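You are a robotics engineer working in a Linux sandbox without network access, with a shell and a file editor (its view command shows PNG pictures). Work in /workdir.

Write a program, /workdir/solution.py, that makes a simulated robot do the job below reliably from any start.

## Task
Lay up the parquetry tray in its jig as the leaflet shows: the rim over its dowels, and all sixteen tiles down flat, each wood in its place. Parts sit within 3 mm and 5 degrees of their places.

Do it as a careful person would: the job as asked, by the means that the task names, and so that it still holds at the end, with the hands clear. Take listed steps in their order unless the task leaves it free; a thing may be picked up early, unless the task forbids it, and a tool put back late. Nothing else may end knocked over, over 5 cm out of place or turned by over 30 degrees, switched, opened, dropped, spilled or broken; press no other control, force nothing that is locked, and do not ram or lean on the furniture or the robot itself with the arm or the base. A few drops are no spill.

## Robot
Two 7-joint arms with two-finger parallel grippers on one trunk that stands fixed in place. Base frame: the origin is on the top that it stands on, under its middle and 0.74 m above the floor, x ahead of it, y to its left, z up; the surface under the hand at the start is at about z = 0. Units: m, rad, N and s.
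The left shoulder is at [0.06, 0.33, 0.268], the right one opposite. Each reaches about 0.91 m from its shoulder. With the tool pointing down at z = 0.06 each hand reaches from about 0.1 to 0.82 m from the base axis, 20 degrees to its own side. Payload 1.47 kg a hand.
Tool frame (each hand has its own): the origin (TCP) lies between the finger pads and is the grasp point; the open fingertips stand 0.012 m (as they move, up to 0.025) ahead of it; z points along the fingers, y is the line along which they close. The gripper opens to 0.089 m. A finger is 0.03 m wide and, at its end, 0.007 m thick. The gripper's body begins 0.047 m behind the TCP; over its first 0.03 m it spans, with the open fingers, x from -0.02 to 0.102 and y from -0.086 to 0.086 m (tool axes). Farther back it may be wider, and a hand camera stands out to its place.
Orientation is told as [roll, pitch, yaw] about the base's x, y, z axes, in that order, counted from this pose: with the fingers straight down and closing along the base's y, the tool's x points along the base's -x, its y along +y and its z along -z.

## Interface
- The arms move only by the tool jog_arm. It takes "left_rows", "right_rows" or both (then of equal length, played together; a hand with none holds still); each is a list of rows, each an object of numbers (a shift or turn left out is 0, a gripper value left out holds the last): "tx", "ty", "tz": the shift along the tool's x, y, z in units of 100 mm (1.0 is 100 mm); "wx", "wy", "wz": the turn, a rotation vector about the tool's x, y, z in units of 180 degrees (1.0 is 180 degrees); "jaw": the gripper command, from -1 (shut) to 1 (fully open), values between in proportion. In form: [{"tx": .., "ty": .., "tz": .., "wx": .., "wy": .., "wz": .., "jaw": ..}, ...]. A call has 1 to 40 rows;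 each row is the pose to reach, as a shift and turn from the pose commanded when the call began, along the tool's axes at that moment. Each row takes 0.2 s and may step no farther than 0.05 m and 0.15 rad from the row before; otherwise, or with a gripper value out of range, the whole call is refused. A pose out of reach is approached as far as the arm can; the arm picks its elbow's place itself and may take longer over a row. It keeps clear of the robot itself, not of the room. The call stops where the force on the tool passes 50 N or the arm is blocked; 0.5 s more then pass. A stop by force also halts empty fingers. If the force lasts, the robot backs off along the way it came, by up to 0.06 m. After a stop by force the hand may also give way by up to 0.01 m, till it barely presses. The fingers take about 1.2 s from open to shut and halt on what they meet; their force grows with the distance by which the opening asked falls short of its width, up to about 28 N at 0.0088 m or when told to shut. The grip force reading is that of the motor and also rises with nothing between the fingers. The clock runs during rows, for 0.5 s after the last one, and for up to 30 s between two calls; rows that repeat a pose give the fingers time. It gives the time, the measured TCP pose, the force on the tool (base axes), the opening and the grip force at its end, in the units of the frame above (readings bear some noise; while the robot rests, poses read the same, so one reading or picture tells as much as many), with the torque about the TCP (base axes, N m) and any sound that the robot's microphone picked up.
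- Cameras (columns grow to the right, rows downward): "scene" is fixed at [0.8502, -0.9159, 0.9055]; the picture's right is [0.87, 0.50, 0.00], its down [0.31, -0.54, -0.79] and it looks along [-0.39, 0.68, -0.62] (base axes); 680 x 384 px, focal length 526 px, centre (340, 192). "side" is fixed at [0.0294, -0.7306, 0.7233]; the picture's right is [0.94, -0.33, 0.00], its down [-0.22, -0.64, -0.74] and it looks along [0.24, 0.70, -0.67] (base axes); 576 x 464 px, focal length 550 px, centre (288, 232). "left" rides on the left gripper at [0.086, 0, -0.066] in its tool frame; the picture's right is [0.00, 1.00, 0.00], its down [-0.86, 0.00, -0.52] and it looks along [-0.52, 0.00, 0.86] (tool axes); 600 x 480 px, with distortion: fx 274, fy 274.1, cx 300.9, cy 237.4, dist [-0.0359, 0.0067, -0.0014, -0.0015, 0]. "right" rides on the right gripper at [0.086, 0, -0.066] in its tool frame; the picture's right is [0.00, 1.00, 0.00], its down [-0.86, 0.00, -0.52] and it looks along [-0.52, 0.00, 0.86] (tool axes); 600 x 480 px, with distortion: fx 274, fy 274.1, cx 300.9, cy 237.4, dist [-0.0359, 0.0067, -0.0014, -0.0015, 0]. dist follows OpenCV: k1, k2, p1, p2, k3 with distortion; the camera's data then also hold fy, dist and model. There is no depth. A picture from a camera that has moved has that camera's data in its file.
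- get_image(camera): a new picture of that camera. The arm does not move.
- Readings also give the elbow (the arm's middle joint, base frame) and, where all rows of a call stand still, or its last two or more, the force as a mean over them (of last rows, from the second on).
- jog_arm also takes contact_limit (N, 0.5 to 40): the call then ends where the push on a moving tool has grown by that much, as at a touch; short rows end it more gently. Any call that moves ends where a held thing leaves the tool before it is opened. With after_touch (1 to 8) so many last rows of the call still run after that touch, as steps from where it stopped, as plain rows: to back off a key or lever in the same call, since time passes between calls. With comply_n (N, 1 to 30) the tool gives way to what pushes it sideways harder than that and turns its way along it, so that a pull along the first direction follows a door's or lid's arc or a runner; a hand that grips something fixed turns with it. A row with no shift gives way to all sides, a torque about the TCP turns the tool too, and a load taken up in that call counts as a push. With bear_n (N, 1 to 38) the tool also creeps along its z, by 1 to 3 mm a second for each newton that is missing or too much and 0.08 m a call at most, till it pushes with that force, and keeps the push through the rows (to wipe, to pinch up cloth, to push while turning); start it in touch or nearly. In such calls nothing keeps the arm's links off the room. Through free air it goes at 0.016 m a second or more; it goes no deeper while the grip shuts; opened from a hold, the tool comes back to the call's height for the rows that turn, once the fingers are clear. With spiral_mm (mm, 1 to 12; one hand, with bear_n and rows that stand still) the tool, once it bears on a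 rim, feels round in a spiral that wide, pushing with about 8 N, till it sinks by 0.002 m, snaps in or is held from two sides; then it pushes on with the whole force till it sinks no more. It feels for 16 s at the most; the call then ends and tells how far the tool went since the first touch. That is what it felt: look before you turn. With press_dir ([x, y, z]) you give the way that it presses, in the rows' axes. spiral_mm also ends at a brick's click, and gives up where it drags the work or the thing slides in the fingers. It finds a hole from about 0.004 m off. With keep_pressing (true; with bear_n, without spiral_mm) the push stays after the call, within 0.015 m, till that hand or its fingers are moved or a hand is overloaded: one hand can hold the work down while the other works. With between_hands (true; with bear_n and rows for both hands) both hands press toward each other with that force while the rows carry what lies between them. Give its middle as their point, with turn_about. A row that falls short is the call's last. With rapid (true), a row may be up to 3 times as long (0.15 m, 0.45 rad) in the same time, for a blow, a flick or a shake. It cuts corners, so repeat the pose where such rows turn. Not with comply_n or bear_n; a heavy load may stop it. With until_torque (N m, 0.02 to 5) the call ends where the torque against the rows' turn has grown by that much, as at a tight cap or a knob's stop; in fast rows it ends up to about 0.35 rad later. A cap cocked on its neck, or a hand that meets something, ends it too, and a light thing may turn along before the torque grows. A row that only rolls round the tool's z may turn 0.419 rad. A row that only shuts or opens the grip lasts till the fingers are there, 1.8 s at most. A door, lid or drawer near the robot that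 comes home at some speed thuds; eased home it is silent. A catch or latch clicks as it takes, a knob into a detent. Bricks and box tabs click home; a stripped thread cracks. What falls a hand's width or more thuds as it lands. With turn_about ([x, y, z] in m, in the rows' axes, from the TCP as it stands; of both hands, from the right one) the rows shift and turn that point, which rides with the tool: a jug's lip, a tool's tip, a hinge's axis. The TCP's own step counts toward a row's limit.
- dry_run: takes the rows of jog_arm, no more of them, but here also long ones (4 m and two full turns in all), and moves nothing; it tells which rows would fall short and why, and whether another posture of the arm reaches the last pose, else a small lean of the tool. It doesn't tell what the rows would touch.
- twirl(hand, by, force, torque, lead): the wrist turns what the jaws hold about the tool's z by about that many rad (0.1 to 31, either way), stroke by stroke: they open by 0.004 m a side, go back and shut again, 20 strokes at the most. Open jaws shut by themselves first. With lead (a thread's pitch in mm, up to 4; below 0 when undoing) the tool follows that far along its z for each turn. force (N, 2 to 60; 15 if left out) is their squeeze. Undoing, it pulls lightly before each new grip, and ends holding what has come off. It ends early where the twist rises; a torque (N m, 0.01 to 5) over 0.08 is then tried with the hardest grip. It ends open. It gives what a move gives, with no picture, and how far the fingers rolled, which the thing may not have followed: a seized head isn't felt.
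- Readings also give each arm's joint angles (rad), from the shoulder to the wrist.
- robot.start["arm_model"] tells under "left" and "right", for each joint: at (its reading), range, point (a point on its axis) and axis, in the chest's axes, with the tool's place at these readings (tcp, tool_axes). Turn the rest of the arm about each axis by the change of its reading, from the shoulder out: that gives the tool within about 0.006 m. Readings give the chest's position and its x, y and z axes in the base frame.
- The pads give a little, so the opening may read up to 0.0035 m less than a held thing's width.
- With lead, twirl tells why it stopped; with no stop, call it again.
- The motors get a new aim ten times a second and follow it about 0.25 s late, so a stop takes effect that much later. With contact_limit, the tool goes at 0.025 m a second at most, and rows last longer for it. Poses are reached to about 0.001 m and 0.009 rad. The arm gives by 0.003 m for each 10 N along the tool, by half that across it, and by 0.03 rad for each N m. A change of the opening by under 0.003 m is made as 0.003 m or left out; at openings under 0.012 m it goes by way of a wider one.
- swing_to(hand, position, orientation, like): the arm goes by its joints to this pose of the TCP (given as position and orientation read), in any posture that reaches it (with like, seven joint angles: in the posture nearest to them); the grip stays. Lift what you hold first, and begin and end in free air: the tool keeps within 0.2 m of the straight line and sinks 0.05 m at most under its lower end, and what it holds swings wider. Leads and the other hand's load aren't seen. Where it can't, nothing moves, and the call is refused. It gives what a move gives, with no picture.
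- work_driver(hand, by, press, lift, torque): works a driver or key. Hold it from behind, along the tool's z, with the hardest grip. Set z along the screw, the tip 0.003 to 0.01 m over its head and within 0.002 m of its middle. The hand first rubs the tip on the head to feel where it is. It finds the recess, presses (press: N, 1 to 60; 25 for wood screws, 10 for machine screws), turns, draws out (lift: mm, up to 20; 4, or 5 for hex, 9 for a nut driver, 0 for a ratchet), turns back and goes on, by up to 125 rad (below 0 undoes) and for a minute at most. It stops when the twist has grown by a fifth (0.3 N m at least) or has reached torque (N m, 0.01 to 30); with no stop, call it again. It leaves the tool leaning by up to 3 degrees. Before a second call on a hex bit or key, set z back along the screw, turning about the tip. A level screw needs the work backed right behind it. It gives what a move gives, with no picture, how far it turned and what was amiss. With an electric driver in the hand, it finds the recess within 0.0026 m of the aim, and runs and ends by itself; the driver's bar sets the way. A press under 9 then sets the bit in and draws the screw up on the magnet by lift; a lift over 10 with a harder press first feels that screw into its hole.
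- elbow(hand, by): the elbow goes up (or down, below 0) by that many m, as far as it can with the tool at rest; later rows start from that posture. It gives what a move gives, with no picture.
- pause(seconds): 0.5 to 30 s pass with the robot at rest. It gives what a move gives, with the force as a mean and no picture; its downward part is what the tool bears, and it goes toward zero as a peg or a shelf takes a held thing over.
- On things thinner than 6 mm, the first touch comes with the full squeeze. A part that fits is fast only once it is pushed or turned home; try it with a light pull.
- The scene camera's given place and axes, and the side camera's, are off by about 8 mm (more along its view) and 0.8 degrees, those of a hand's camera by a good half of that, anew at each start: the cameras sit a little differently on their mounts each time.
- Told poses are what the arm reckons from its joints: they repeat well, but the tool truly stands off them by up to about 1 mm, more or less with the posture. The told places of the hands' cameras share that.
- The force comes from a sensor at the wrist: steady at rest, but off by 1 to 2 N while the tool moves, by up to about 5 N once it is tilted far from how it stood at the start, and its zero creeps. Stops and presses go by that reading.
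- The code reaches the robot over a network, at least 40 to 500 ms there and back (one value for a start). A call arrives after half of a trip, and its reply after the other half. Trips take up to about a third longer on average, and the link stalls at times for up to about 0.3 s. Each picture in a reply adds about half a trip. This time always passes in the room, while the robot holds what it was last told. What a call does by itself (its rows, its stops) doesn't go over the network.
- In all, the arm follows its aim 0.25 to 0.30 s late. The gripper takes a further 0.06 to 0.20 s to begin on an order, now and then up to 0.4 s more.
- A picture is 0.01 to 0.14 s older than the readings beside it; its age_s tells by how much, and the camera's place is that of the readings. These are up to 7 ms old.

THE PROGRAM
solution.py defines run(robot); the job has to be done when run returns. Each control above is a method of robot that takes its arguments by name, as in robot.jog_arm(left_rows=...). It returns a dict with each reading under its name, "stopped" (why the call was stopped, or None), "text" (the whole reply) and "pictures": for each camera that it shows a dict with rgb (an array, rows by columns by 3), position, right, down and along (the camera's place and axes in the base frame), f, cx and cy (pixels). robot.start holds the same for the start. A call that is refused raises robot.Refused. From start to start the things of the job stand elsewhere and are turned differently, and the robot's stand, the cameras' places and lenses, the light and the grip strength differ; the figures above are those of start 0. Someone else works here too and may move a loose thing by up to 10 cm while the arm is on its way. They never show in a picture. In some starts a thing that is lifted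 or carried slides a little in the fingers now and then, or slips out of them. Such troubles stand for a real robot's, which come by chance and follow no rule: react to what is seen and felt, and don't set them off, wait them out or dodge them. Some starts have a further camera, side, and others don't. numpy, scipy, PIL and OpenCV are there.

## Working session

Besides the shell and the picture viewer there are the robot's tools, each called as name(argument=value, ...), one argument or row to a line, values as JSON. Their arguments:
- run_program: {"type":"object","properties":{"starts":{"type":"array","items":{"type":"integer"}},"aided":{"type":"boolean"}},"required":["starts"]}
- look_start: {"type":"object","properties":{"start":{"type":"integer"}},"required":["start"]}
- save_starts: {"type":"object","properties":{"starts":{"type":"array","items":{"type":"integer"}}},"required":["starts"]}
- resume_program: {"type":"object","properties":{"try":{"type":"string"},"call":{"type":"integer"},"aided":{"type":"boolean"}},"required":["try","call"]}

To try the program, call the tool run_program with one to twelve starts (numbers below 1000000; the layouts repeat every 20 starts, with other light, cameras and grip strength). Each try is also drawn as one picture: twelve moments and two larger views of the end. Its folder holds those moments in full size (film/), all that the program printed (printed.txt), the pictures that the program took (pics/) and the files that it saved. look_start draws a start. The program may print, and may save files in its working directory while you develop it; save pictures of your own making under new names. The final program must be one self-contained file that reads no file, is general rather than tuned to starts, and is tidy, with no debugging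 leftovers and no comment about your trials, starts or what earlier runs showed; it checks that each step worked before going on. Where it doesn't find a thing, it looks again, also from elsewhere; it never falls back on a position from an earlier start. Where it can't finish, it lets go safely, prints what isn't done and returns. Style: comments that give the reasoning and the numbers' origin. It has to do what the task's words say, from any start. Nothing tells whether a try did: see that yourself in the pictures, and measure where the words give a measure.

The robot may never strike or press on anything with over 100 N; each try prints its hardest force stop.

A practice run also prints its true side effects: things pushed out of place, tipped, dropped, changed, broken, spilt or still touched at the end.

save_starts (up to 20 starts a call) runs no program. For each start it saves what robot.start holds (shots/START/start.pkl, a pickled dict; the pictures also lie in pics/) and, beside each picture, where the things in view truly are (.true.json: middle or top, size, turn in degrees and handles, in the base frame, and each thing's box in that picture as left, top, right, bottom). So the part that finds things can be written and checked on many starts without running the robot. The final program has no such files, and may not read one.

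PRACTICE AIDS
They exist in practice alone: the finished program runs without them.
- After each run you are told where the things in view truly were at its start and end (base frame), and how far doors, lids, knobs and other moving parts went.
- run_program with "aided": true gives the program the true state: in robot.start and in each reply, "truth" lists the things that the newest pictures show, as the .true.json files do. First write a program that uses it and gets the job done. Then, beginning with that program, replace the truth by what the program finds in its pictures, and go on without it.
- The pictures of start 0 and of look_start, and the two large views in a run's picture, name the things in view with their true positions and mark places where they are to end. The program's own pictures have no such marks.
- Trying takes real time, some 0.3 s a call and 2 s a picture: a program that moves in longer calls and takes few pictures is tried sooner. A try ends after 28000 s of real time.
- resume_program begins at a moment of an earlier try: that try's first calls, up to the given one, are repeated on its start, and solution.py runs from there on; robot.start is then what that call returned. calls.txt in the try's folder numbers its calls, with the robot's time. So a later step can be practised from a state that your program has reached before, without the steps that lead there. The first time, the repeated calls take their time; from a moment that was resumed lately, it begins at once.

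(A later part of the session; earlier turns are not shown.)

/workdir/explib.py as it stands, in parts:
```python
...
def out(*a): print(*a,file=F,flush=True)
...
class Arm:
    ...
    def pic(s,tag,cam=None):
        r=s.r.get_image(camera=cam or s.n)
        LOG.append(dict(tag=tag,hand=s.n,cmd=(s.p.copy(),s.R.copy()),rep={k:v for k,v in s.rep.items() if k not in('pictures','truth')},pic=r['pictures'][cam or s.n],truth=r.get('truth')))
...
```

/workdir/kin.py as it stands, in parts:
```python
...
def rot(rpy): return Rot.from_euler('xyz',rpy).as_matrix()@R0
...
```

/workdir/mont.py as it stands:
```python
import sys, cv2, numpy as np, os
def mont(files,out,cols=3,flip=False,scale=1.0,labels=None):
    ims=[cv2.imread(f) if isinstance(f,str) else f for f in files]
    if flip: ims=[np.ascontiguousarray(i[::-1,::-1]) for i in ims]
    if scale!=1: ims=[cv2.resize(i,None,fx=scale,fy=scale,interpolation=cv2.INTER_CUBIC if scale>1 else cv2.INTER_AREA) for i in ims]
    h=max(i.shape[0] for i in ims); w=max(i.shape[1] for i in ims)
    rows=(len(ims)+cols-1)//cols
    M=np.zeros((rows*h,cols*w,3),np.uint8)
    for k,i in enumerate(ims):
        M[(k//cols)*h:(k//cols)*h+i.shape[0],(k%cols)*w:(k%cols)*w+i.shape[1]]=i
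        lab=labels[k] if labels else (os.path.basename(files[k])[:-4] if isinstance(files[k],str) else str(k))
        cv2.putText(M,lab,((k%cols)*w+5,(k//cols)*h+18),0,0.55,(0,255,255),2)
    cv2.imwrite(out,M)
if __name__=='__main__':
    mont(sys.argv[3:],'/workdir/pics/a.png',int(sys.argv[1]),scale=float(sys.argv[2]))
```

```bash
cd /workdir; python3 - <<'E'
import re
for l in open('runs/005_start4/out.txt'):
    if l.startswith(('left_','chest','right_j','right_el','right j','time_s','right_ft_t','right_or','right_grip')): continue
    l=re.sub(r'right hand would fall short: ','',l)
    l=re.sub(r'rows? [\d, ]+\(','(',l)
    print(l.rstrip()[:200])
E
```

```text
left swing [-1.57 -0.35  0.    2.33  0.    1.16  0.  ] [0.06 0.7  0.25] err [-1.  -0.1 -0.5] [-2. -2.  3.] [-1.518, -0.349, -0.049, 2.328, -0.017, 1.164, 0.016] 0.0887 [0.0, 0.2, 0.0] None 3.8
right swing [ 1.18  0.42  0.    1.72  0.    1.01 -0.04] [0.28 0.2  0.15] err [ 0.1  0.4 -0.3] [-1. -2.  2.] [1.124, 0.421, 0.063, 1.714, -0.031, 1.009, -0.024] 0.0887 [-0.2, -0.1, -0.1] None 7.5
--- other arm near left base
-60 60 (row 10: the arm would meet the other arm; short by 0.01 m and 0.0 rad; no clear posture reaches the last pose from here)
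-60 90 (row 9: the arm would meet the robot's body; short by 0.004 m and 0.0 rad; no clear posture reaches the last pose from here)
-60 135 (row 7: the arm would meet the robot's body; short by 0.008 m and 0.0 rad; no clear posture reaches the last pose from here)
-60 180 (row 10: the arm would meet the other arm; short by 0.011 m and 0.0 rad; no clear posture reaches the last pose from here)
-60 225 (row 5: the arm would meet the robot's body; short by 0.004 m and 0.0 rad; no clear posture reaches the last pose from here)
-60 270 (row 9: the arm would meet the other arm; short by 0.004 m and 0.0 rad; no clear posture reaches the last pose from here)
-60 300 (row 7: the arm would meet the robot's body; short by 0.009 m and 0.0 rad; no clear posture reaches the last pose from here)
-30 60 (row 6: the arm would meet the other arm; short by 0.01 m and 0.0 rad; no clear posture reaches the last pose from here; it does with the tool turned by [-0.052, 0.524, 0.0] rad about the base 
-30 90 (row 6: the arm would meet the other arm; short by 0.01 m and 0.0 rad; no clear posture reaches the last pose from here)
-30 135 (row 6: the arm would meet the other arm; short by 0.01 m and 0.0 rad; no clear posture reaches the last pose from here)
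-30 180 (row 6: the arm would meet the other arm; short by 0.009 m and 0.0 rad; no clear posture reaches the last pose from here)
-30 225 (row 6: the arm would meet the other arm; short by 0.009 m and 0.0 rad; no clear posture reaches the last pose from here)
-30 270 (row 6: the arm would meet the other arm; short by 0.009 m and 0.0 rad; no clear posture reaches the last pose from here)
-30 300 (row 6: the arm would meet the other arm; short by 0.009 m and 0.0 rad; no clear posture reaches the last pose from here)
0 60 (row 5: the arm would meet the other arm; short by 0.01 m and 0.0 rad; no clear posture reaches the last pose from here)
0 90 (row 5: the arm would meet the other arm; short by 0.01 m and 0.0 rad; no clear posture reaches the last pose from here)
0 135 (row 5: the arm would meet the other arm; short by 0.01 m and 0.0 rad; no clear posture reaches the last pose from here)
0 180 (row 5: the arm would meet the other arm; short by 0.01 m and 0.0 rad; no clear posture reaches the last pose from here)
0 225 (row 5: the arm would meet the other arm; short by 0.01 m and 0.0 rad; no clear posture reaches the last pose from here)
0 270 (row 4: the arm would meet the other arm; short by 0.01 m and 0.0 rad; no clear posture reaches the last pose from here)
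0 300 (row 4: the arm would meet the other arm; short by 0.009 m and 0.0 rad; no clear posture reaches the last pose from here)
20 60 (row 2: the arm would meet the other arm; short by 0.041 m and 0.192 rad; no clear posture reaches the last pose from here)
20 90 (row 2: the arm would meet the other arm; short by 0.043 m and 0.14 rad; no clear posture reaches the last pose from here)
20 135 (row 2: the arm would meet the other arm; short by 0.043 m and 0.07 rad; no clear posture reaches the last pose from here)
20 180 (row 2: the arm would meet the other arm; short by 0.043 m and 0.017 rad; no clear posture reaches the last pose from here)
20 225 (row 2: the arm would meet the other arm; short by 0.043 m and 0.087 rad; no clear posture reaches the last pose from here)
20 270 (row 2: the arm would meet the other arm; short by 0.047 m and 0.192 rad; no clear posture reaches the last pose from here)
20 300 (row 2: the arm would meet the other arm; short by 0.044 m and 0.227 rad; no clear posture reaches the last pose from here)
right swing [-0.   -0.42 -0.    2.78  0.    0.78 -0.  ] [ 0.36 -0.33  0.12] err [-1.  -0.8 -0.3] [ 7. -3. -0.] [0.007, -0.426, -0.014, 2.791, 0.002, 0.771, -0.009] 0.0887 [0.0, -0.3, -0.3] None 18.4
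--- own arm near base
0 45 (row 12: the arm would meet the robot's body; short by 0.01 m and 0.0 rad; no clear posture reaches the last pose from here)
0 90 (row 12: the arm would meet the robot's body; short by 0.01 m and 0.0 rad; no clear posture reaches the last pose from here)
0 135 (row 13: joint 4 at its end (1 is at the shoulder); short by 0.01 m and 0.0 rad; no clear posture reaches the last pose from here)
0 180 (row 13: joint 4 at its end (1 is at the shoulder); short by 0.01 m and 0.0 rad; no clear posture reaches the last pose from here; it does with the tool turned by [0.0, 0.524, 0.0] rad about t
0 225 (row 13: joint 4 at its end (1 is at the shoulder); short by 0.01 m and 0.0 rad; no clear posture reaches the last pose from here)
0 270 (row 13: joint 4 at its end (1 is at the shoulder); short by 0.01 m and 0.0 rad; no clear posture reaches the last pose from here)
15 45 (row 17: the arm would meet the robot's body; short by 0.01 m and 0.0 rad; no clear posture reaches the last pose from here)
15 90 (row 16: the arm would meet the robot's body; short by 0.004 m and 0.0 rad; no clear posture reaches the last pose from here)
15 135 (row 17: joint 4 at its end (1 is at the shoulder); short by 0.01 m and 0.0 rad; no clear posture reaches the last pose from here)
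15 180 (row 19: the arm would meet the robot's body; short by 0.004 m and 0.0 rad; no clear posture reaches the last pose from here; it does with the tool turned by [-0.175, 0.192, 0.052] rad about th
15 225 (row 17: joint 4 at its end (1 is at the shoulder); short by 0.008 m and 0.0 rad; no clear posture reaches the last pose from here)
15 270 (row 16: the arm would meet the robot's body; short by 0.004 m and 0.0 rad; no clear posture reaches the last pose from here)
30 45 (row 18: the arm would meet the robot's body; short by 0.006 m and 0.0 rad; no clear posture reaches the last pose from here)
30 90 (row 17: the arm would meet the robot's body; short by 0.008 m and 0.0 rad; no clear posture reaches the last pose from here)
30 135 (row 18: the arm would meet the robot's body; short by 0.006 m and 0.0 rad; no clear posture reaches the last pose from here)
30 180 every row is in reach
30 225 (row 18: the arm would meet the robot's body; short by 0.006 m and 0.0 rad; no clear posture reaches the last pose from here)
30 270 (row 17: the arm would meet the robot's body; short by 0.008 m and 0.0 rad; no clear posture reaches the last pose from here)
--- near pole
right swing [ 0.9  -0.21 -0.    2.6   0.    0.75  0.03] [ 0.28 -0.05  0.12] err [0.1 0.6 0.3] [-5.  2.  2.] [0.873, -0.204, 0.035, 2.597, 0.009, 0.754, 0.024] 0.0887 [0.1, 0.0, -0.1] None 25.6
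0 60 (row 14: the arm would meet the robot's body; short by 0.005 m and 0.0 rad; no clear posture reaches the last pose from here)
0 135 (row 17: the arm would meet the robot's body; short by 0.004 m and 0.0 rad; no clear posture reaches the last pose from here; it does with the tool turned by [-0.454, 0.262, 0.0] rad about the b
0 180 (row 14: the arm would meet the robot's body; short by 0.005 m and 0.0 rad; no clear posture reaches the last pose from here)
0 225 (row 14: the arm would meet the robot's body; short by 0.012 m and 0.0 rad; no clear posture reaches the last pose from here)
0 300 (row 12: the arm would meet the robot's body; short by 0.004 m and 0.0 rad; no clear posture reaches the last pose from here)
-0.06 60 every row is in reach
-0.06 135 (row 17: the arm would meet the robot's body; short by 0.01 m and 0.0 rad; no clear posture reaches the last pose from here)
-0.06 180 (row 15: the arm would meet the robot's body; short by 0.011 m and 0.0 rad; no clear posture reaches the last pose from here)
-0.06 225 every row is in reach
-0.06 300 (row 18: the arm would meet the robot's body; short by 0.009 m and 0.0 rad; no clear posture reaches the last pose from here)
--- small steps
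right go [0.29 0.   0.07] err [-0.5  0.5 -0.2] [0. 0. 2.] [0.888, 0.063, 0.073, 2.487, -0.009, 0.593, 0.096] 0.0887 [0.1, -0.1, 0.0] None 29.7
right go [0.2903 0.     0.07  ] err [-0.7  0.2 -0.1] [ 1. -1.  2.] [0.888, 0.061, 0.073, 2.487, -0.007, 0.592, 0.094] 0.0887 [0.0, 0.0, 0.1] None 31.3
right go [0.2906 0.     0.07  ] err [ 0.3  0.3 -0.4] [ 1. -1. -0.] [0.887, 0.063, 0.073, 2.485, -0.009, 0.592, 0.093] 0.0887 [-0.1, 0.1, -0.1] None 32.9
right go [0.2909 0.     0.07  ] err [-0.1  0.3 -0.3] [ 1. -1.  2.] [0.887, 0.063, 0.073, 2.485, -0.009, 0.592, 0.093] 0.0887 [0.0, 0.2, 0.0] None 34.5
right go [0.2906 0.     0.07  ] err [ 0.2  0.3 -0.3] [ 1. -1.  2.] [0.887, 0.063, 0.073, 2.485, -0.009, 0.592, 0.093] 0.0887 [0.1, 0.2, -0.2] None 36.1
right go [0.2903 0.     0.07  ] err [ 0.5  0.3 -0.3] [ 1. -1. -0.] [0.887, 0.063, 0.073, 2.485, -0.009, 0.592, 0.093] 0.0887 [0.0, 0.1, 0.1] None 37.8
right go [0.2903 0.0003 0.07  ] err [ 0.5  0.  -0.3] [ 1. -1. -0.] [0.887, 0.063, 0.073, 2.485, -0.009, 0.592, 0.093] 0.0887 [0.0, -0.1, 0.3] None 39.4
right go [0.2903 0.0006 0.07  ] err [ 0.5 -0.3 -0.3] [ 1. -1.  2.] [0.887, 0.063, 0.073, 2.485, -0.009, 0.592, 0.093] 0.0887 [-0.1, 0.1, 0.1] None 41.0
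right go [0.2903 0.0003 0.07  ] err [ 0.5  0.  -0.3] [ 1. -1.  2.] [0.887, 0.063, 0.073, 2.485, -0.009, 0.592, 0.093] 0.0887 [-0.1, 0.1, 0.0] None 42.6
right go [0.2903 0.0003 0.0697] err [ 0.5  0.  -0. ] [ 1. -1.  2.] [0.887, 0.063, 0.073, 2.485, -0.009, 0.592, 0.093] 0.0887 [0.0, 0.1, 0.2] None 44.2
right go [0.2903 0.0003 0.0694] err [0.5 0.  0.3] [ 1. -1.  2.] [0.887, 0.063, 0.073, 2.485, -0.009, 0.592, 0.093] 0.0887 [-0.1, 0.1, 0.1] None 45.8
right go [0.2903 0.0003 0.0697] err [ 0.5  0.  -0. ] [ 1. -1.  2.] [0.887, 0.063, 0.073, 2.485, -0.009, 0.592, 0.093] 0.0887 [0.0, 0.1, 0.0] None 47.4
right go [0.2903 0.0003 0.0597] err [-0.2 -0.7  0.2] [ 1. -1. -0.] [0.887, 0.087, 0.073, 2.494, -0.012, 0.56, 0.096] 0.0887 [0.1, 0.1, 0.0] None 49.0
right go [0.2903 0.0003 0.0697] err [-0.8  0.2 -0. ] [ 1. -1.  2.] [0.887, 0.061, 0.077, 2.489, -0.009, 0.59, 0.096] 0.0887 [0.1, 0.1, -0.3] None 50.6
right go [0.2953 0.0053 0.0697] err [-0.2 -0.5 -0.2] [ 1. -1. -0.] [0.883, 0.082, 0.075, 2.463, -0.01, 0.597, 0.093] 0.0887 [-0.2, -0.1, 0.2] None 52.2
right go [0.2903 0.0003 0.0697] err [-0.5  0.  -0.5] [ 1. -1.  2.] [0.885, 0.063, 0.077, 2.487, -0.009, 0.59, 0.096] 0.0887 [0.2, 0.3, 0.1] None 53.8
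right go [0.2903 0.0003 0.0697] err [-0.3  0.  -0.5] [ 1. -1. -0.] [0.885, 0.063, 0.077, 2.487, -0.009, 0.59, 0.096] 0.0887 [0.0, 0.0, 0.1] None 55.4
right go [0.2903 0.0003 0.0697] err [-0.4  0.  -0.5] [ 1. -1. -3.] [0.885, 0.063, 0.077, 2.487, -0.009, 0.59, 0.096] 0.0887 [0.3, 0.2, 0.1] None 57.0
right go [0.2903 0.0003 0.0697] err [-0.3  0.  -0.5] [ 2. -1.  0.] [0.885, 0.063, 0.079, 2.487, -0.009, 0.59, 0.087] 0.0887 [0.3, 0.1, 0.1] None 58.6
right go [0.2903 0.0003 0.0697] err [-0.3  0.  -0.6] [ 1. -1.  3.] [0.883, 0.065, 0.079, 2.487, -0.009, 0.59, 0.079] 0.0887 [0.3, 0.2, 0.1] None 60.2
right go [0.2903 0.0003 0.0697] err [-0.3  0.  -0.6] [ 2. -1. -3.] [0.883, 0.065, 0.079, 2.487, -0.009, 0.59, 0.087] 0.0887 [0.4, -0.1, 0.0] None 61.9
right go [0.2903 0.0003 0.0697] err [-0.3  0.1 -0.6] [ 2. -1.  5.] [0.883, 0.065, 0.079, 2.487, -0.009, 0.59, 0.087] 0.0887 [0.3, 0.2, 0.0] None 63.5
right go [0.2903 0.0003 0.0697] err [-0.3  0.1 -0.6] [ 2. -1. -0.] [0.885, 0.065, 0.079, 2.487, -0.009, 0.59, 0.096] 0.0887 [0.2, 0.3, 0.1] None 65.1
--- touch
right go [0.29 0.   0.07] err [ 0.2 -0.2  0. ] [ 2. -1.  2.] [0.883, 0.059, 0.077, 2.489, -0.009, 0.592, 0.093] 0.0887 [0.2, 0.2, -0.1] None 67.5
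right go [0.29 0.   0.05] err [ 0.  -0.5  0. ] [ 2. -1.  2.] [0.881, 0.115, 0.079, 2.498, -0.017, 0.529, 0.099] 0.0887 [0.2, 0.1, 0.2] None 69.1
right go [0.29  0.    0.015] err [ 0.3 -0.3 16.2] [0. 0. 2.] [0.88, 0.171, 0.079, 2.499, -0.03, 0.471, 0.11] 0.0887 [0.1, -0.3, 1.5] stopped in (right hand): the force on the tool changed by as much a
right_position: [0.2903, -0.0003, 0.0312]
right_ft_force: [0.1, -0.3, 1.5]
right_finger_gap: 0.0887
stopped in (right hand): the force on the tool changed by as much as was asked; the commanded pose now lies on the row's line, as far along as the tool got
{'stopped': "stopped in (right hand): the force on the tool changed by as much as was asked; the commanded pose now lies on the row's line, as far along as the tool got", 'time_s': 71.0, "right joints
right_position: [0.2903, -0.0002, 0.0312]
right_ft_force: [0.3, -0.1, 0.9]
right_mean force: [0.44, -0.14, 0.86]
right_finger_gap: 0.0887
right go [0.29 0.   0.07] err [ 0.1 -0.  -0.3] [0. 0. 0.] [0.873, 0.063, 0.089, 2.487, -0.01, 0.593, 0.096] 0.0581 [0.4, 0.4, 0.0] None 74.3
right go [0.29 0.   0.05] err [-0.7  0.7 -0.1] [-2.  1.  0.] [0.873, 0.117, 0.091, 2.494, -0.021, 0.532, 0.106] 0.0581 [0.3, -0.1, 0.2] None 75.9
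right go [0.29  0.    0.015] err [ 0.   0.9 25.4] [0. 0. 0.] [0.869, 0.147, 0.091, 2.494, -0.028, 0.503, 0.108] 0.0581 [0.2, -0.2, 1.3] stopped in (right hand): the force on the tool changed by as muc
right_position: [0.29, 0.0009, 0.0404]
right_ft_force: [0.2, -0.2, 1.3]
right_finger_gap: 0.0581
stopped in (right hand): the force on the tool changed by as much as was asked; the commanded pose now lies on the row's line, as far along as the tool got
{'stopped': "stopped in (right hand): the force on the tool changed by as much as was asked; the commanded pose now lies on the row's line, as far along as the tool got", 'time_s': 77.4, "right joints
right_position: [0.2898, 0.0008, 0.0404]
right_ft_force: [0.4, 0.2, 0.6]
right_mean force: [0.49, 0.16, 0.68]
right_finger_gap: 0.0581
right go [0.29 0.   0.07] err [-0.3 -0.9 -0.4] [ 2. -2. -2.] [0.864, 0.058, 0.098, 2.492, -0.01, 0.588, 0.098] 0.0445 [0.3, 0.2, 0.0] None 80.7
right go [0.29 0.   0.05] err [-0.6 -0.8 -0.5] [ 2. -2. -2.] [0.862, 0.113, 0.098, 2.501, -0.021, 0.524, 0.106] 0.0445 [0.1, 0.1, -0.2] None 82.3
right go [0.29  0.    0.015] err [-0.7 -0.6 27.6] [ 2. -1. -2.] [0.86, 0.134, 0.098, 2.503, -0.028, 0.503, 0.11] 0.0445 [0.1, 0.0, 0.6] stopped in (right hand): the force on the tool changed by as muc
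right_position: [0.2893, -0.0006, 0.0426]
right_ft_force: [0.1, 0.0, 0.6]
right_finger_gap: 0.0445
stopped in (right hand): the force on the tool changed by as much as was asked; the commanded pose now lies on the row's line, as far along as the tool got
{'stopped': "stopped in (right hand): the force on the tool changed by as much as was asked; the commanded pose now lies on the row's line, as far along as the tool got", 'time_s': 83.8, "right joints
right_position: [0.2894, -0.0006, 0.0426]
right_ft_force: [0.4, 0.1, 0.1]
right_mean force: [0.16, 0.01, 0.31]
right_finger_gap: 0.0445
right go [0.29 0.   0.07] err [ 0.6  0.4 -0.3] [-2.  1. -2.] [0.855, 0.065, 0.105, 2.485, -0.012, 0.593, 0.098] 0.0224 [0.4, 0.2, 0.3] None 87.0
right go [0.29 0.   0.05] err [ 0.2 -0.5 -0.2] [-2.  1. -0.] [0.853, 0.115, 0.105, 2.496, -0.024, 0.531, 0.106] 0.0224 [0.3, 0.0, 0.5] None 88.6
right go [0.29  0.    0.015] err [ 0.4  0.2 29.2] [-2.  1. -2.] [0.853, 0.134, 0.105, 2.494, -0.028, 0.513, 0.11] 0.0224 [0.5, 0.2, 0.5] stopped in (right hand): the force on the tool changed by as mu
right_position: [0.2904, 0.0002, 0.0442]
right_ft_force: [0.5, 0.2, 0.5]
right_finger_gap: 0.0224
stopped in (right hand): the force on the tool changed by as much as was asked; the commanded pose now lies on the row's line, as far along as the tool got
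{'stopped': "stopped in (right hand): the force on the tool changed by as much as was asked; the commanded pose now lies on the row's line, as far along as the tool got", 'time_s': 90.1, "right joints
right_position: [0.2904, 0.0002, 0.0442]
right_ft_force: [0.5, 0.2, 0.6]
right_mean force: [0.53, 0.21, 0.54]
right_finger_gap: 0.0224
right go [0.29 0.   0.07] err [-0.2 -0.5 -0.1] [-1.  1.  0.] [0.848, 0.061, 0.113, 2.487, -0.012, 0.595, 0.099] 0.0 [0.4, 0.1, 0.1] None 93.3
right go [0.29 0.   0.05] err [-0.2 -0.4 -0.1] [-1.  1.  2.] [0.846, 0.117, 0.112, 2.494, -0.026, 0.532, 0.11] 0.0 [0.4, 0.0, 0.1] None 95.0
right go [0.29  0.    0.015] err [-0.1  0.  28.2] [-1.  1.  0.] [0.846, 0.136, 0.113, 2.496, -0.031, 0.513, 0.113] 0.0 [0.6, 0.2, 0.8] stopped in (right hand): the force on the tool changed by as much
right_position: [0.2899, 0.0, 0.0432]
right_ft_force: [0.6, 0.2, 0.8]
right_finger_gap: 0.0
stopped in (right hand): the force on the tool changed by as much as was asked; the commanded pose now lies on the row's line, as far along as the tool got
{'stopped': "stopped in (right hand): the force on the tool changed by as much as was asked; the commanded pose now lies on the row's line, as far along as the tool got", 'time_s': 96.4, "right joints
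right_position: [0.2899, 0.0, 0.0432]
right_ft_force: [0.2, 0.1, 0.5]
right_mean force: [0.44, 0.04, 0.52]
right_finger_gap: 0.0
right go [0.29 0.   0.07] err [ 0.3 -0.6  0.4] [0. 0. 0.] [0.84, 0.061, 0.119, 2.485, -0.012, 0.597, 0.098] 0.0 [0.6, 0.1, 0.0] None 98.9
```

```bash
cd /workdir; python3 - <<'E'
import pickle,numpy as np,cv2
from kin import *
np.set_printoptions(precision=2,suppress=True,linewidth=200)
L=pickle.load(open('runs/005_start4/log.pkl','rb'))
a=np.array([-0.5176,0,0.8556]); a/=np.linalg.norm(a); M=np.array([[0,1,0],np.cross(a,[0,1,0]),a]).T
g0=None
for e in L[2:]:
    c=e['pic']; Rc=np.array([c['right'],c['down'],c['along']]).T; R=Rc@M.T; p=c['position']-R@[0.086,0,-0.066]
    cp,cR=e['cmd']; rp=np.array(e['rep']['right_position']); rR=rot(e['rep']['right_orientation'])
    g=cv2.cvtColor(c['rgb'],cv2.COLOR_RGB2GRAY).astype(np.float32)
    if g0 is None: g0=g; pts=cv2.goodFeaturesToTrack(g[:280].astype(np.uint8),40,0.03,8)
    n,st,_=cv2.calcOpticalFlowPyrLK(g0.astype(np.uint8),g.astype(np.uint8),pts,None)
    print(e['tag'],(cp-[.29,0,.07])*1e3,'cam',(p-[.29,0,.07])*1e3,Rot.from_matrix(R@cR.T).as_rotvec()*1e3,'read',(rp-[.29,0,.07])*1e3,Rot.from_matrix(rR@cR.T).as_rotvec()*1e3,'flow',np.median((n-pts)[:,0],0))
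from mont import *
mont([L[i]['pic']['rgb'][...,::-1].copy() for i in (0,1,-5,-4,-3,-2)],'pics/a.png',3)
E
```

```text
step [0. 0. 0.] cam [ 1.58  0.09 -0.58] [ 1.24 -3.52  2.01] read [-0.5  0.5 -0.2] [0.   0.   1.93] flow [0. 0.]
step [0.3 0.  0. ] cam [ 1.58 -0.01 -0.58] [ 1.28 -3.57  1.94] read [-0.4  0.2 -0.1] [ 0.77 -0.64  1.93] flow [-0.25 -0.25]
step [0.6 0.  0. ] cam [ 2.29  0.2  -0.5 ] [ 1.56 -3.52  2.1 ] read [ 0.9  0.3 -0.4] [ 0.77 -0.64 -0.07] flow [-1.19  2.07]
step [0.9 0.  0. ] cam [ 2.29  0.2  -0.5 ] [ 1.56 -3.52  2.1 ] read [ 0.8  0.3 -0.3] [ 0.77 -0.64  1.93] flow [-1.17  1.77]
step [0.6 0.  0. ] cam [ 2.28  0.21 -0.5 ] [ 1.61 -3.54  2.05] read [ 0.8  0.3 -0.3] [ 0.77 -0.64  1.93] flow [-1.17  1.88]
step [0.3 0.  0. ] cam [ 2.3   0.21 -0.51] [ 1.63 -3.58  2.1 ] read [ 0.8  0.3 -0.3] [ 0.77 -0.64 -0.07] flow [-1.13  1.9 ]
step [0.3 0.3 0. ] cam [ 2.29  0.21 -0.51] [ 1.63 -3.53  2.08] read [ 0.8  0.3 -0.3] [ 0.77 -0.64 -0.07] flow [-0.85  1.68]
step [0.3 0.6 0. ] cam [ 2.28  0.21 -0.51] [ 1.63 -3.56  2.05] read [ 0.8  0.3 -0.3] [ 0.77 -0.64  1.93] flow [-1.16  1.9 ]
step [0.3 0.3 0. ] cam [ 2.28  0.21 -0.51] [ 1.63 -3.56  2.05] read [ 0.8  0.3 -0.3] [ 0.77 -0.64  1.93] flow [-1.16  1.75]
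step [ 0.3  0.3 -0.3] cam [ 2.28  0.21 -0.51] [ 1.63 -3.56  2.05] read [ 0.8  0.3 -0.3] [ 0.77 -0.64  1.93] flow [-1.15  1.59]
step [ 0.3  0.3 -0.6] cam [ 2.3   0.21 -0.51] [ 1.63 -3.58  2.1 ] read [ 0.8  0.3 -0.3] [ 0.77 -0.64  1.93] flow [-1.08  2.05]
step [ 0.3  0.3 -0.3] cam [ 2.28  0.21 -0.51] [ 1.63 -3.56  2.05] read [ 0.8  0.3 -0.3] [ 0.77 -0.64  1.93] flow [-1.16  1.8 ]
step [  0.3   0.3 -10.3] cam [  1.79  -0.71 -10.38] [ 1.33 -3.48  2.1 ] read [  0.1  -0.4 -10.1] [ 0.77 -0.64 -0.07] flow [-18.66   6.26]
step [ 0.3  0.3 -0.3] cam [ 1.19  0.18 -0.98] [ 1.39 -3.28  2.25] read [-0.5  0.5 -0.3] [ 0.77 -0.64  1.93] flow [-0.04  0.07]
step [ 5.3  5.3 -0.3] cam [ 6.89  4.3  -0.98] [ 1.41 -3.44  2.12] read [ 5.1  4.8 -0.5] [ 0.77 -0.64 -0.07] flow [ 1.59 17.17]
step [ 0.3  0.3 -0.3] cam [ 1.47  0.01 -0.99] [ 1.57 -3.47  1.96] read [-0.2  0.3 -0.8] [ 0.77 -0.64  1.93] flow [-0.26  1.1 ]
step [ 0.3  0.3 -0.3] cam [ 1.47  0.02 -0.99] [ 1.55 -3.47  1.9 ] read [ 0.   0.3 -0.8] [ 0.77 -0.64 -0.07] flow [-0.3   1.23]
step [ 0.3  0.3 -0.3] cam [ 1.46  0.02 -0.99] [ 1.56 -3.45 -3.39] read [-0.1  0.3 -0.8] [ 0.77 -0.64 -3.31] flow [-0.33  1.19]
step [ 0.3  0.3 -0.3] cam [ 1.69  0.34 -1.12] [ 1.74 -3.71  0.43] read [ 0.   0.3 -0.8] [ 1.55 -1.27  0.46] flow [-0.41 -0.88]
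step [ 0.3  0.3 -0.3] cam [ 1.76  0.43 -1.09] [ 1.43 -3.59  4.01] read [ 0.   0.3 -0.9] [ 0.78 -0.63  3.22] flow [-0.2  -2.83]
step [ 0.3  0.3 -0.3] cam [ 1.87  0.33 -1.1 ] [ 1.68 -3.46  0.44] read [ 0.   0.3 -0.9] [ 1.54 -1.27 -2.54] flow [-0.44 -0.7 ]
step [ 0.3  0.3 -0.3] cam [ 1.97  0.34 -1.  ] [ 1.72 -3.47  5.66] read [ 0.   0.4 -0.9] [ 1.54 -1.27  4.69] flow [-0.45 -0.65]
step [ 0.3  0.3 -0.3] cam [ 1.48  0.21 -1.08] [ 1.64 -3.33  2.16] read [ 0.   0.4 -0.9] [ 1.53 -1.29 -0.07] flow [-0.29  1.47]
jaw [0. 0. 0.] cam [ 1.81 -0.8  -0.02] [ 1.83 -3.61  2.44] read [ 0.2 -0.2  0. ] [ 1.53 -1.28  1.93] flow [-1.37 -0.86]
jaw [0. 0. 0.] cam [ 1.55 -0.34 -0.81] [-0.56 -2.73  0.31] read [ 0.1 -0.  -0.3] [0. 0. 0.] flow [-1.78 -0.41]
jaw [0. 0. 0.] cam [ 1.27 -0.78 -0.68] [ 3.44 -4.63 -1.29] read [-0.3 -0.9 -0.4] [ 2.3  -1.93 -2.  ] flow [-2.08 -1.81]
jaw [0. 0. 0.] cam [ 2.31  0.05 -0.89] [-1.01 -1.63  0.11] read [ 0.6  0.4 -0.3] [-1.53  1.29 -2.  ] flow [-1.68  2.25]
jaw [0. 0. 0.] cam [ 1.43 -0.66 -0.61] [-1.35 -1.84  1.96] read [-0.2 -0.5 -0.1] [-0.76  0.64  0.  ] flow [-2.13 -1.48]
```

View /workdir/pics/a.png

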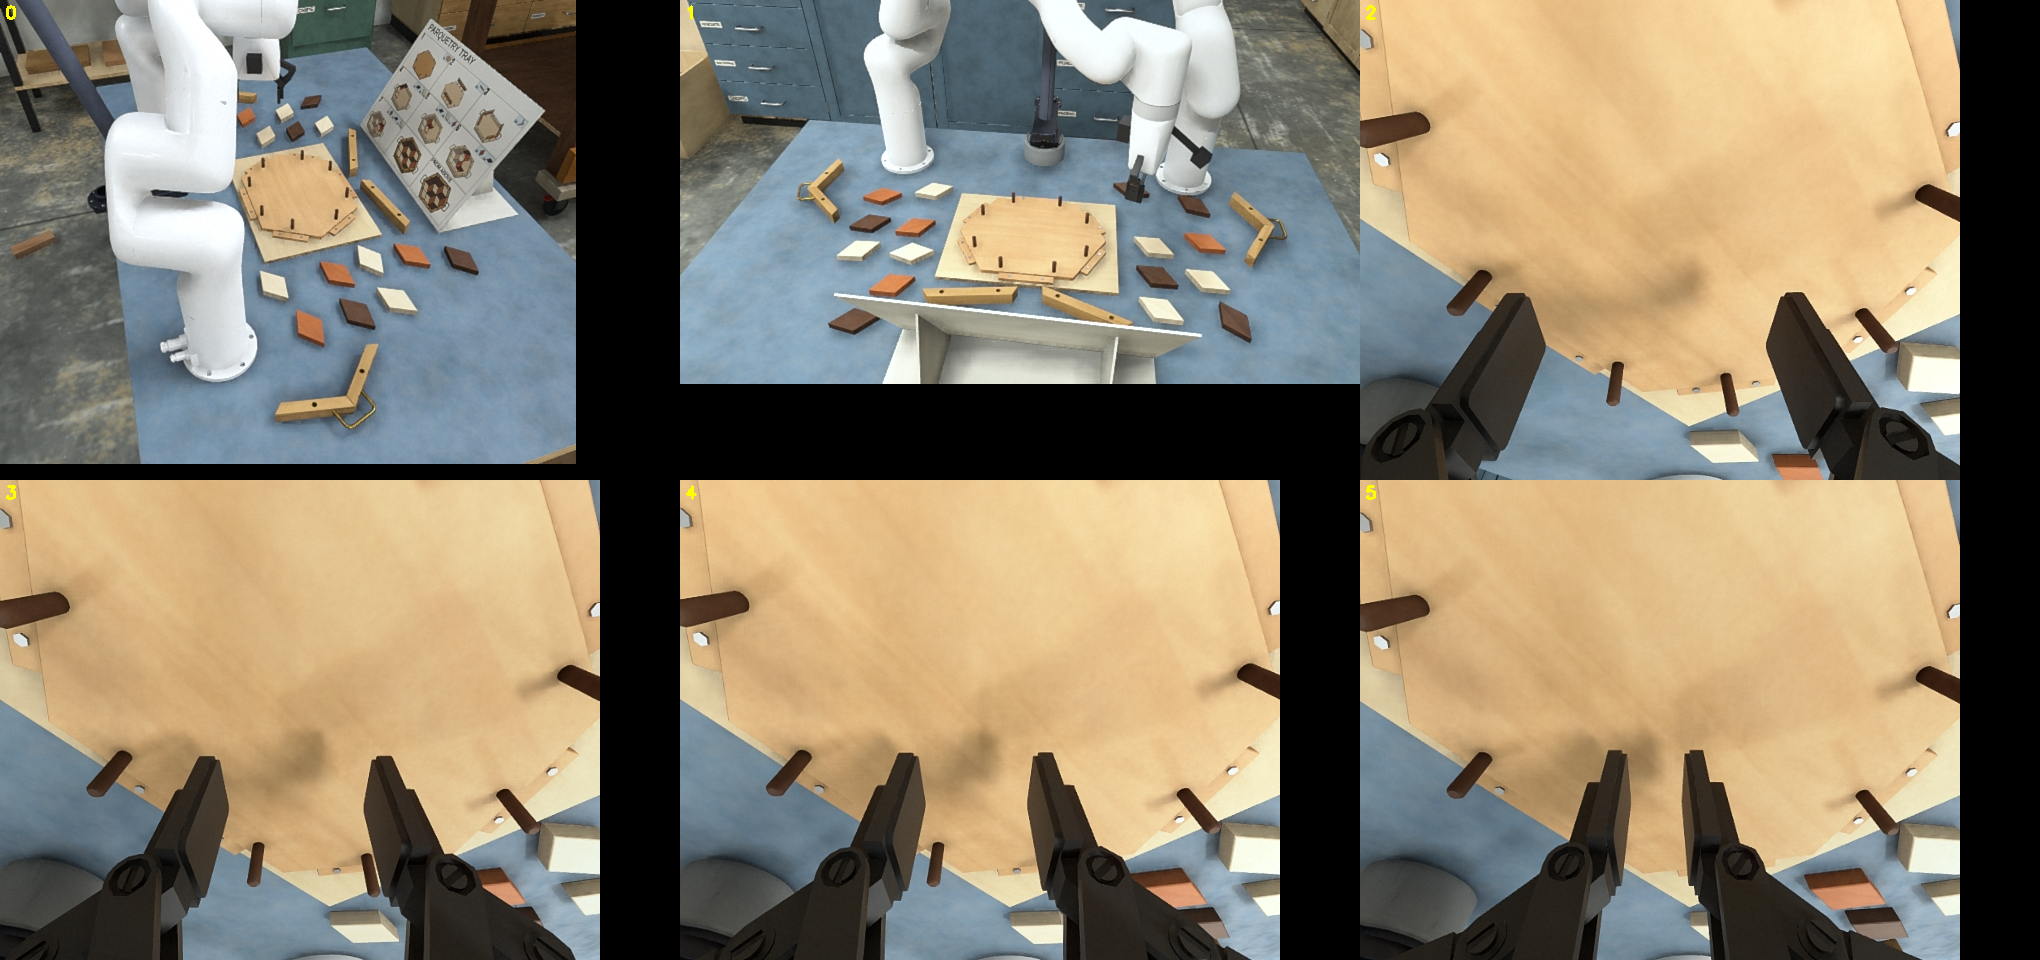

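```bash
cd /workdir; python3 - <<'E'
import cv2
from mont import *
d='runs/003_start4/pics/'
a=cv2.imread(d+'027_right.png'); b=cv2.imread(d+'025_right.png'); c=cv2.imread(d+'006_right.png')
Z=lambda i,x,y,w=150,h=120:cv2.resize(i[y:y+h,x:x+w],None,fx=4,fy=4,interpolation=cv2.INTER_CUBIC)
mont([Z(a,15,210),Z(a,250,205),Z(a,210,320),Z(a,0,0),Z(b,390,100),Z(b,370,215),Z(c,0,100),Z(c,90,0),Z(b,220,250)],'pics/a.png',3)
E
```

```text
(no output)
```

View /workdir/pics/a.png

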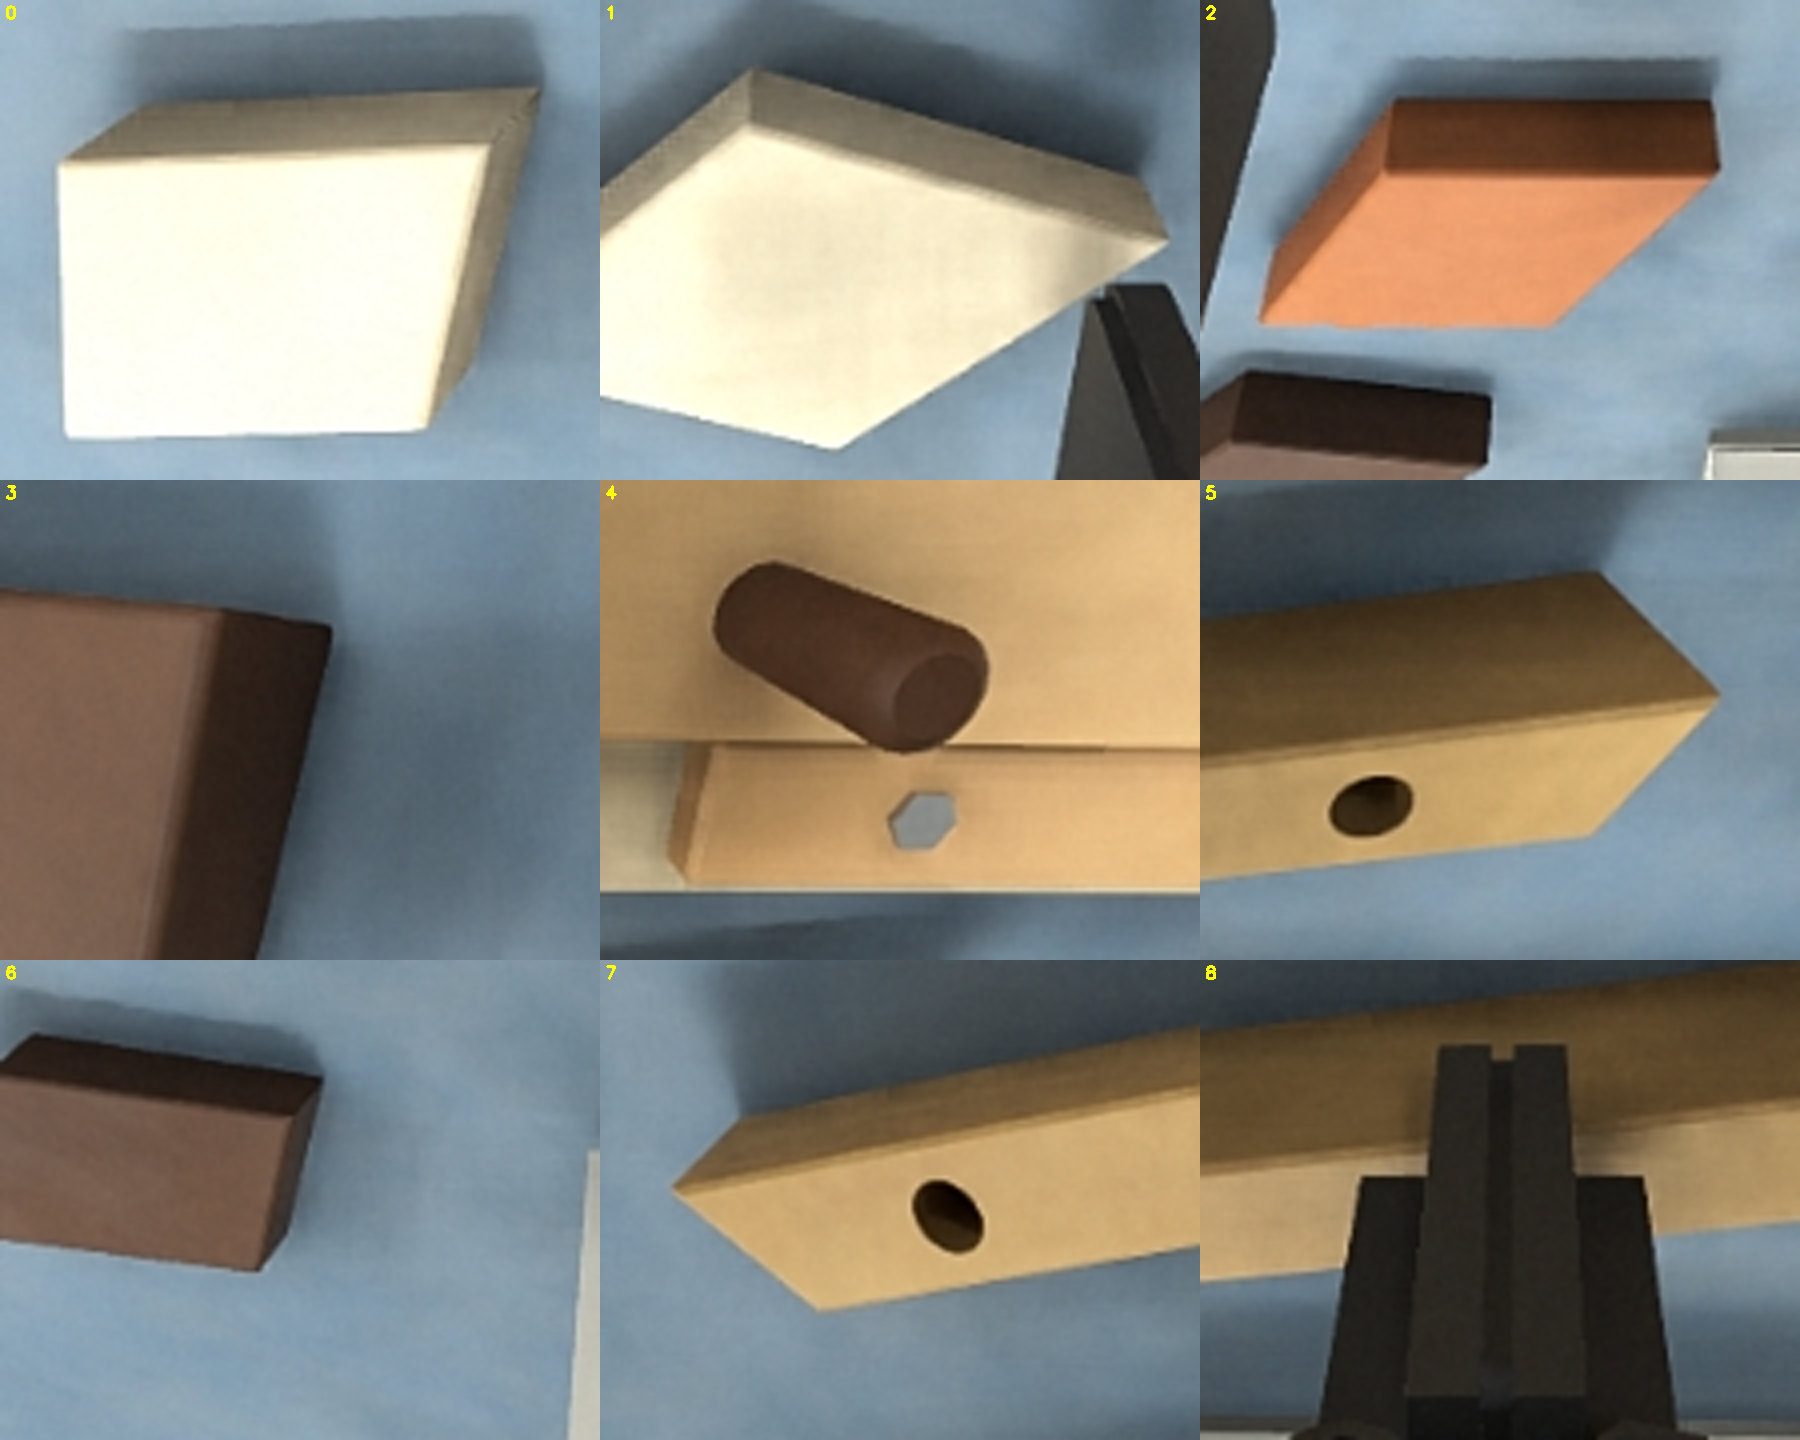

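```bash
cd /workdir; mkdir -p src; cat > vis0.py <<'E'
import numpy as np, cv2
from scipy.spatial.transform import Rotation as Rot
def frame(p=(0,0,0),R=np.eye(3)):
    T=np.eye(4); T[:3,:3]=R; T[:3,3]=p; return T
def flat(x,y,z=0.,yaw=0.):
    c,s=np.cos(yaw),np.sin(yaw); return frame((x,y,z),[[c,-s,0],[s,c,0],[0,0,1]])
def nudge(v): return frame(v[:3],cv2.Rodrigues(np.asarray(v[3:],float))[0])
def inv(T): return frame(-T[:3,:3].T@T[:3,3],T[:3,:3].T)
def app(T,P): return np.asarray(P)@T[:3,:3].T+T[:3,3]
def unit(v): return v/np.maximum(np.linalg.norm(v,axis=-1,keepdims=True),1e-12)
_a=unit(np.array([-0.5176,0,0.8556]))
MOUNT=frame((0.086,0,-0.066),np.array([[0,1,0],np.cross(_a,[0,1,0]),_a]).T)
class View:
    def __init__(s,pic):
        s.rgb=pic['rgb']; s.img=cv2.GaussianBlur(pic['rgb'].astype(np.float32),(0,0),0.7)
        U,_,V=np.linalg.svd(np.array([pic['right'],pic['down'],pic['along']]).T)
        s.told=frame(pic['position'],U@V); s.cam=s.told.copy()
        s.f=np.array([pic['f'],pic.get('fy',pic['f'])]); s.c=np.array([pic['cx'],pic['cy']]); s.k=np.array(pic.get('dist',[0]*5),float)
    def pix(s,Pc):
        xy=Pc[...,:2]/np.maximum(Pc[...,2:],1e-3); xy=np.clip(xy,-2,2); x,y=xy[...,0],xy[...,1]; r=x*x+y*y; k1,k2,p1,p2,k3=s.k
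        g=1+r*(k1+r*(k2+r*k3))
        return np.stack([x*g+2*p1*x*y+p2*(r+2*x*x),y*g+p1*(r+2*y*y)+2*p2*x*y],-1)*s.f+s.c
    def project(s,P): return s.pix(app(inv(s.cam),P))
    def ray(s,uv):
        K=np.array([[s.f[0],0,s.c[0]],[0,s.f[1],s.c[1]],[0,0,1]])
        n=cv2.undistortPoints(np.array(uv,float).reshape(-1,1,2),K,s.k).reshape(-1,2)
        return np.c_[n,np.ones(len(n))]@s.cam[:3,:3].T
    def on(s,uv,z):
        d=s.ray(uv); o=s.cam[:3,3]; return o+d*((z-o[2])/d[:,2:])
    def sample(s,uv):
        m=uv.astype(np.float32); sh=m.shape[:-1]; m=m.reshape(sh[0],-1,2)
        return cv2.remap(s.img,m[...,0],m[...,1],cv2.INTER_LINEAR,borderMode=cv2.BORDER_REPLICATE).reshape(sh+(3,))
E
python3 - <<'E'
import sys; sys.path.insert(0,'/workdir')
from vis0 import *
import json
np.set_printoptions(precision=4,suppress=True)
def load(f):
    c=json.load(open(f+'.json')); c['rgb']=cv2.imread(f+'.png')[...,::-1].copy(); return View(c)
v=load('/workdir/runs/003_start4/pics/018_right')
print('board',v.on([[136,203],[460,203],[460,433]],0.009))
print('base',v.on([[212,221],[385,221],[211,423],[390,423]],0.019))
print('dowel top',v.on([[243,232],[353,232],[182,283],[414,283],[185,383],[412,383],[247,433],[351,433]],0.043))
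E
```

```text
board [[ 0.1844 -0.1761  0.009 ]
 [ 0.1836  0.1695  0.009 ]
 [ 0.4422  0.1805  0.009 ]]
base [[ 0.2035 -0.0914  0.019 ]
 [ 0.2031  0.0857  0.019 ]
 [ 0.421  -0.0968  0.019 ]
 [ 0.4209  0.0965  0.019 ]]
dowel top [[ 0.214  -0.0546  0.043 ]
 [ 0.2138  0.0483  0.043 ]
 [ 0.2626 -0.1132  0.043 ]
 [ 0.2622  0.1073  0.043 ]
 [ 0.3615 -0.1131  0.043 ]
 [ 0.3613  0.1086  0.043 ]
 [ 0.4128 -0.0531  0.043 ]
 [ 0.4127  0.0497  0.043 ]]
```

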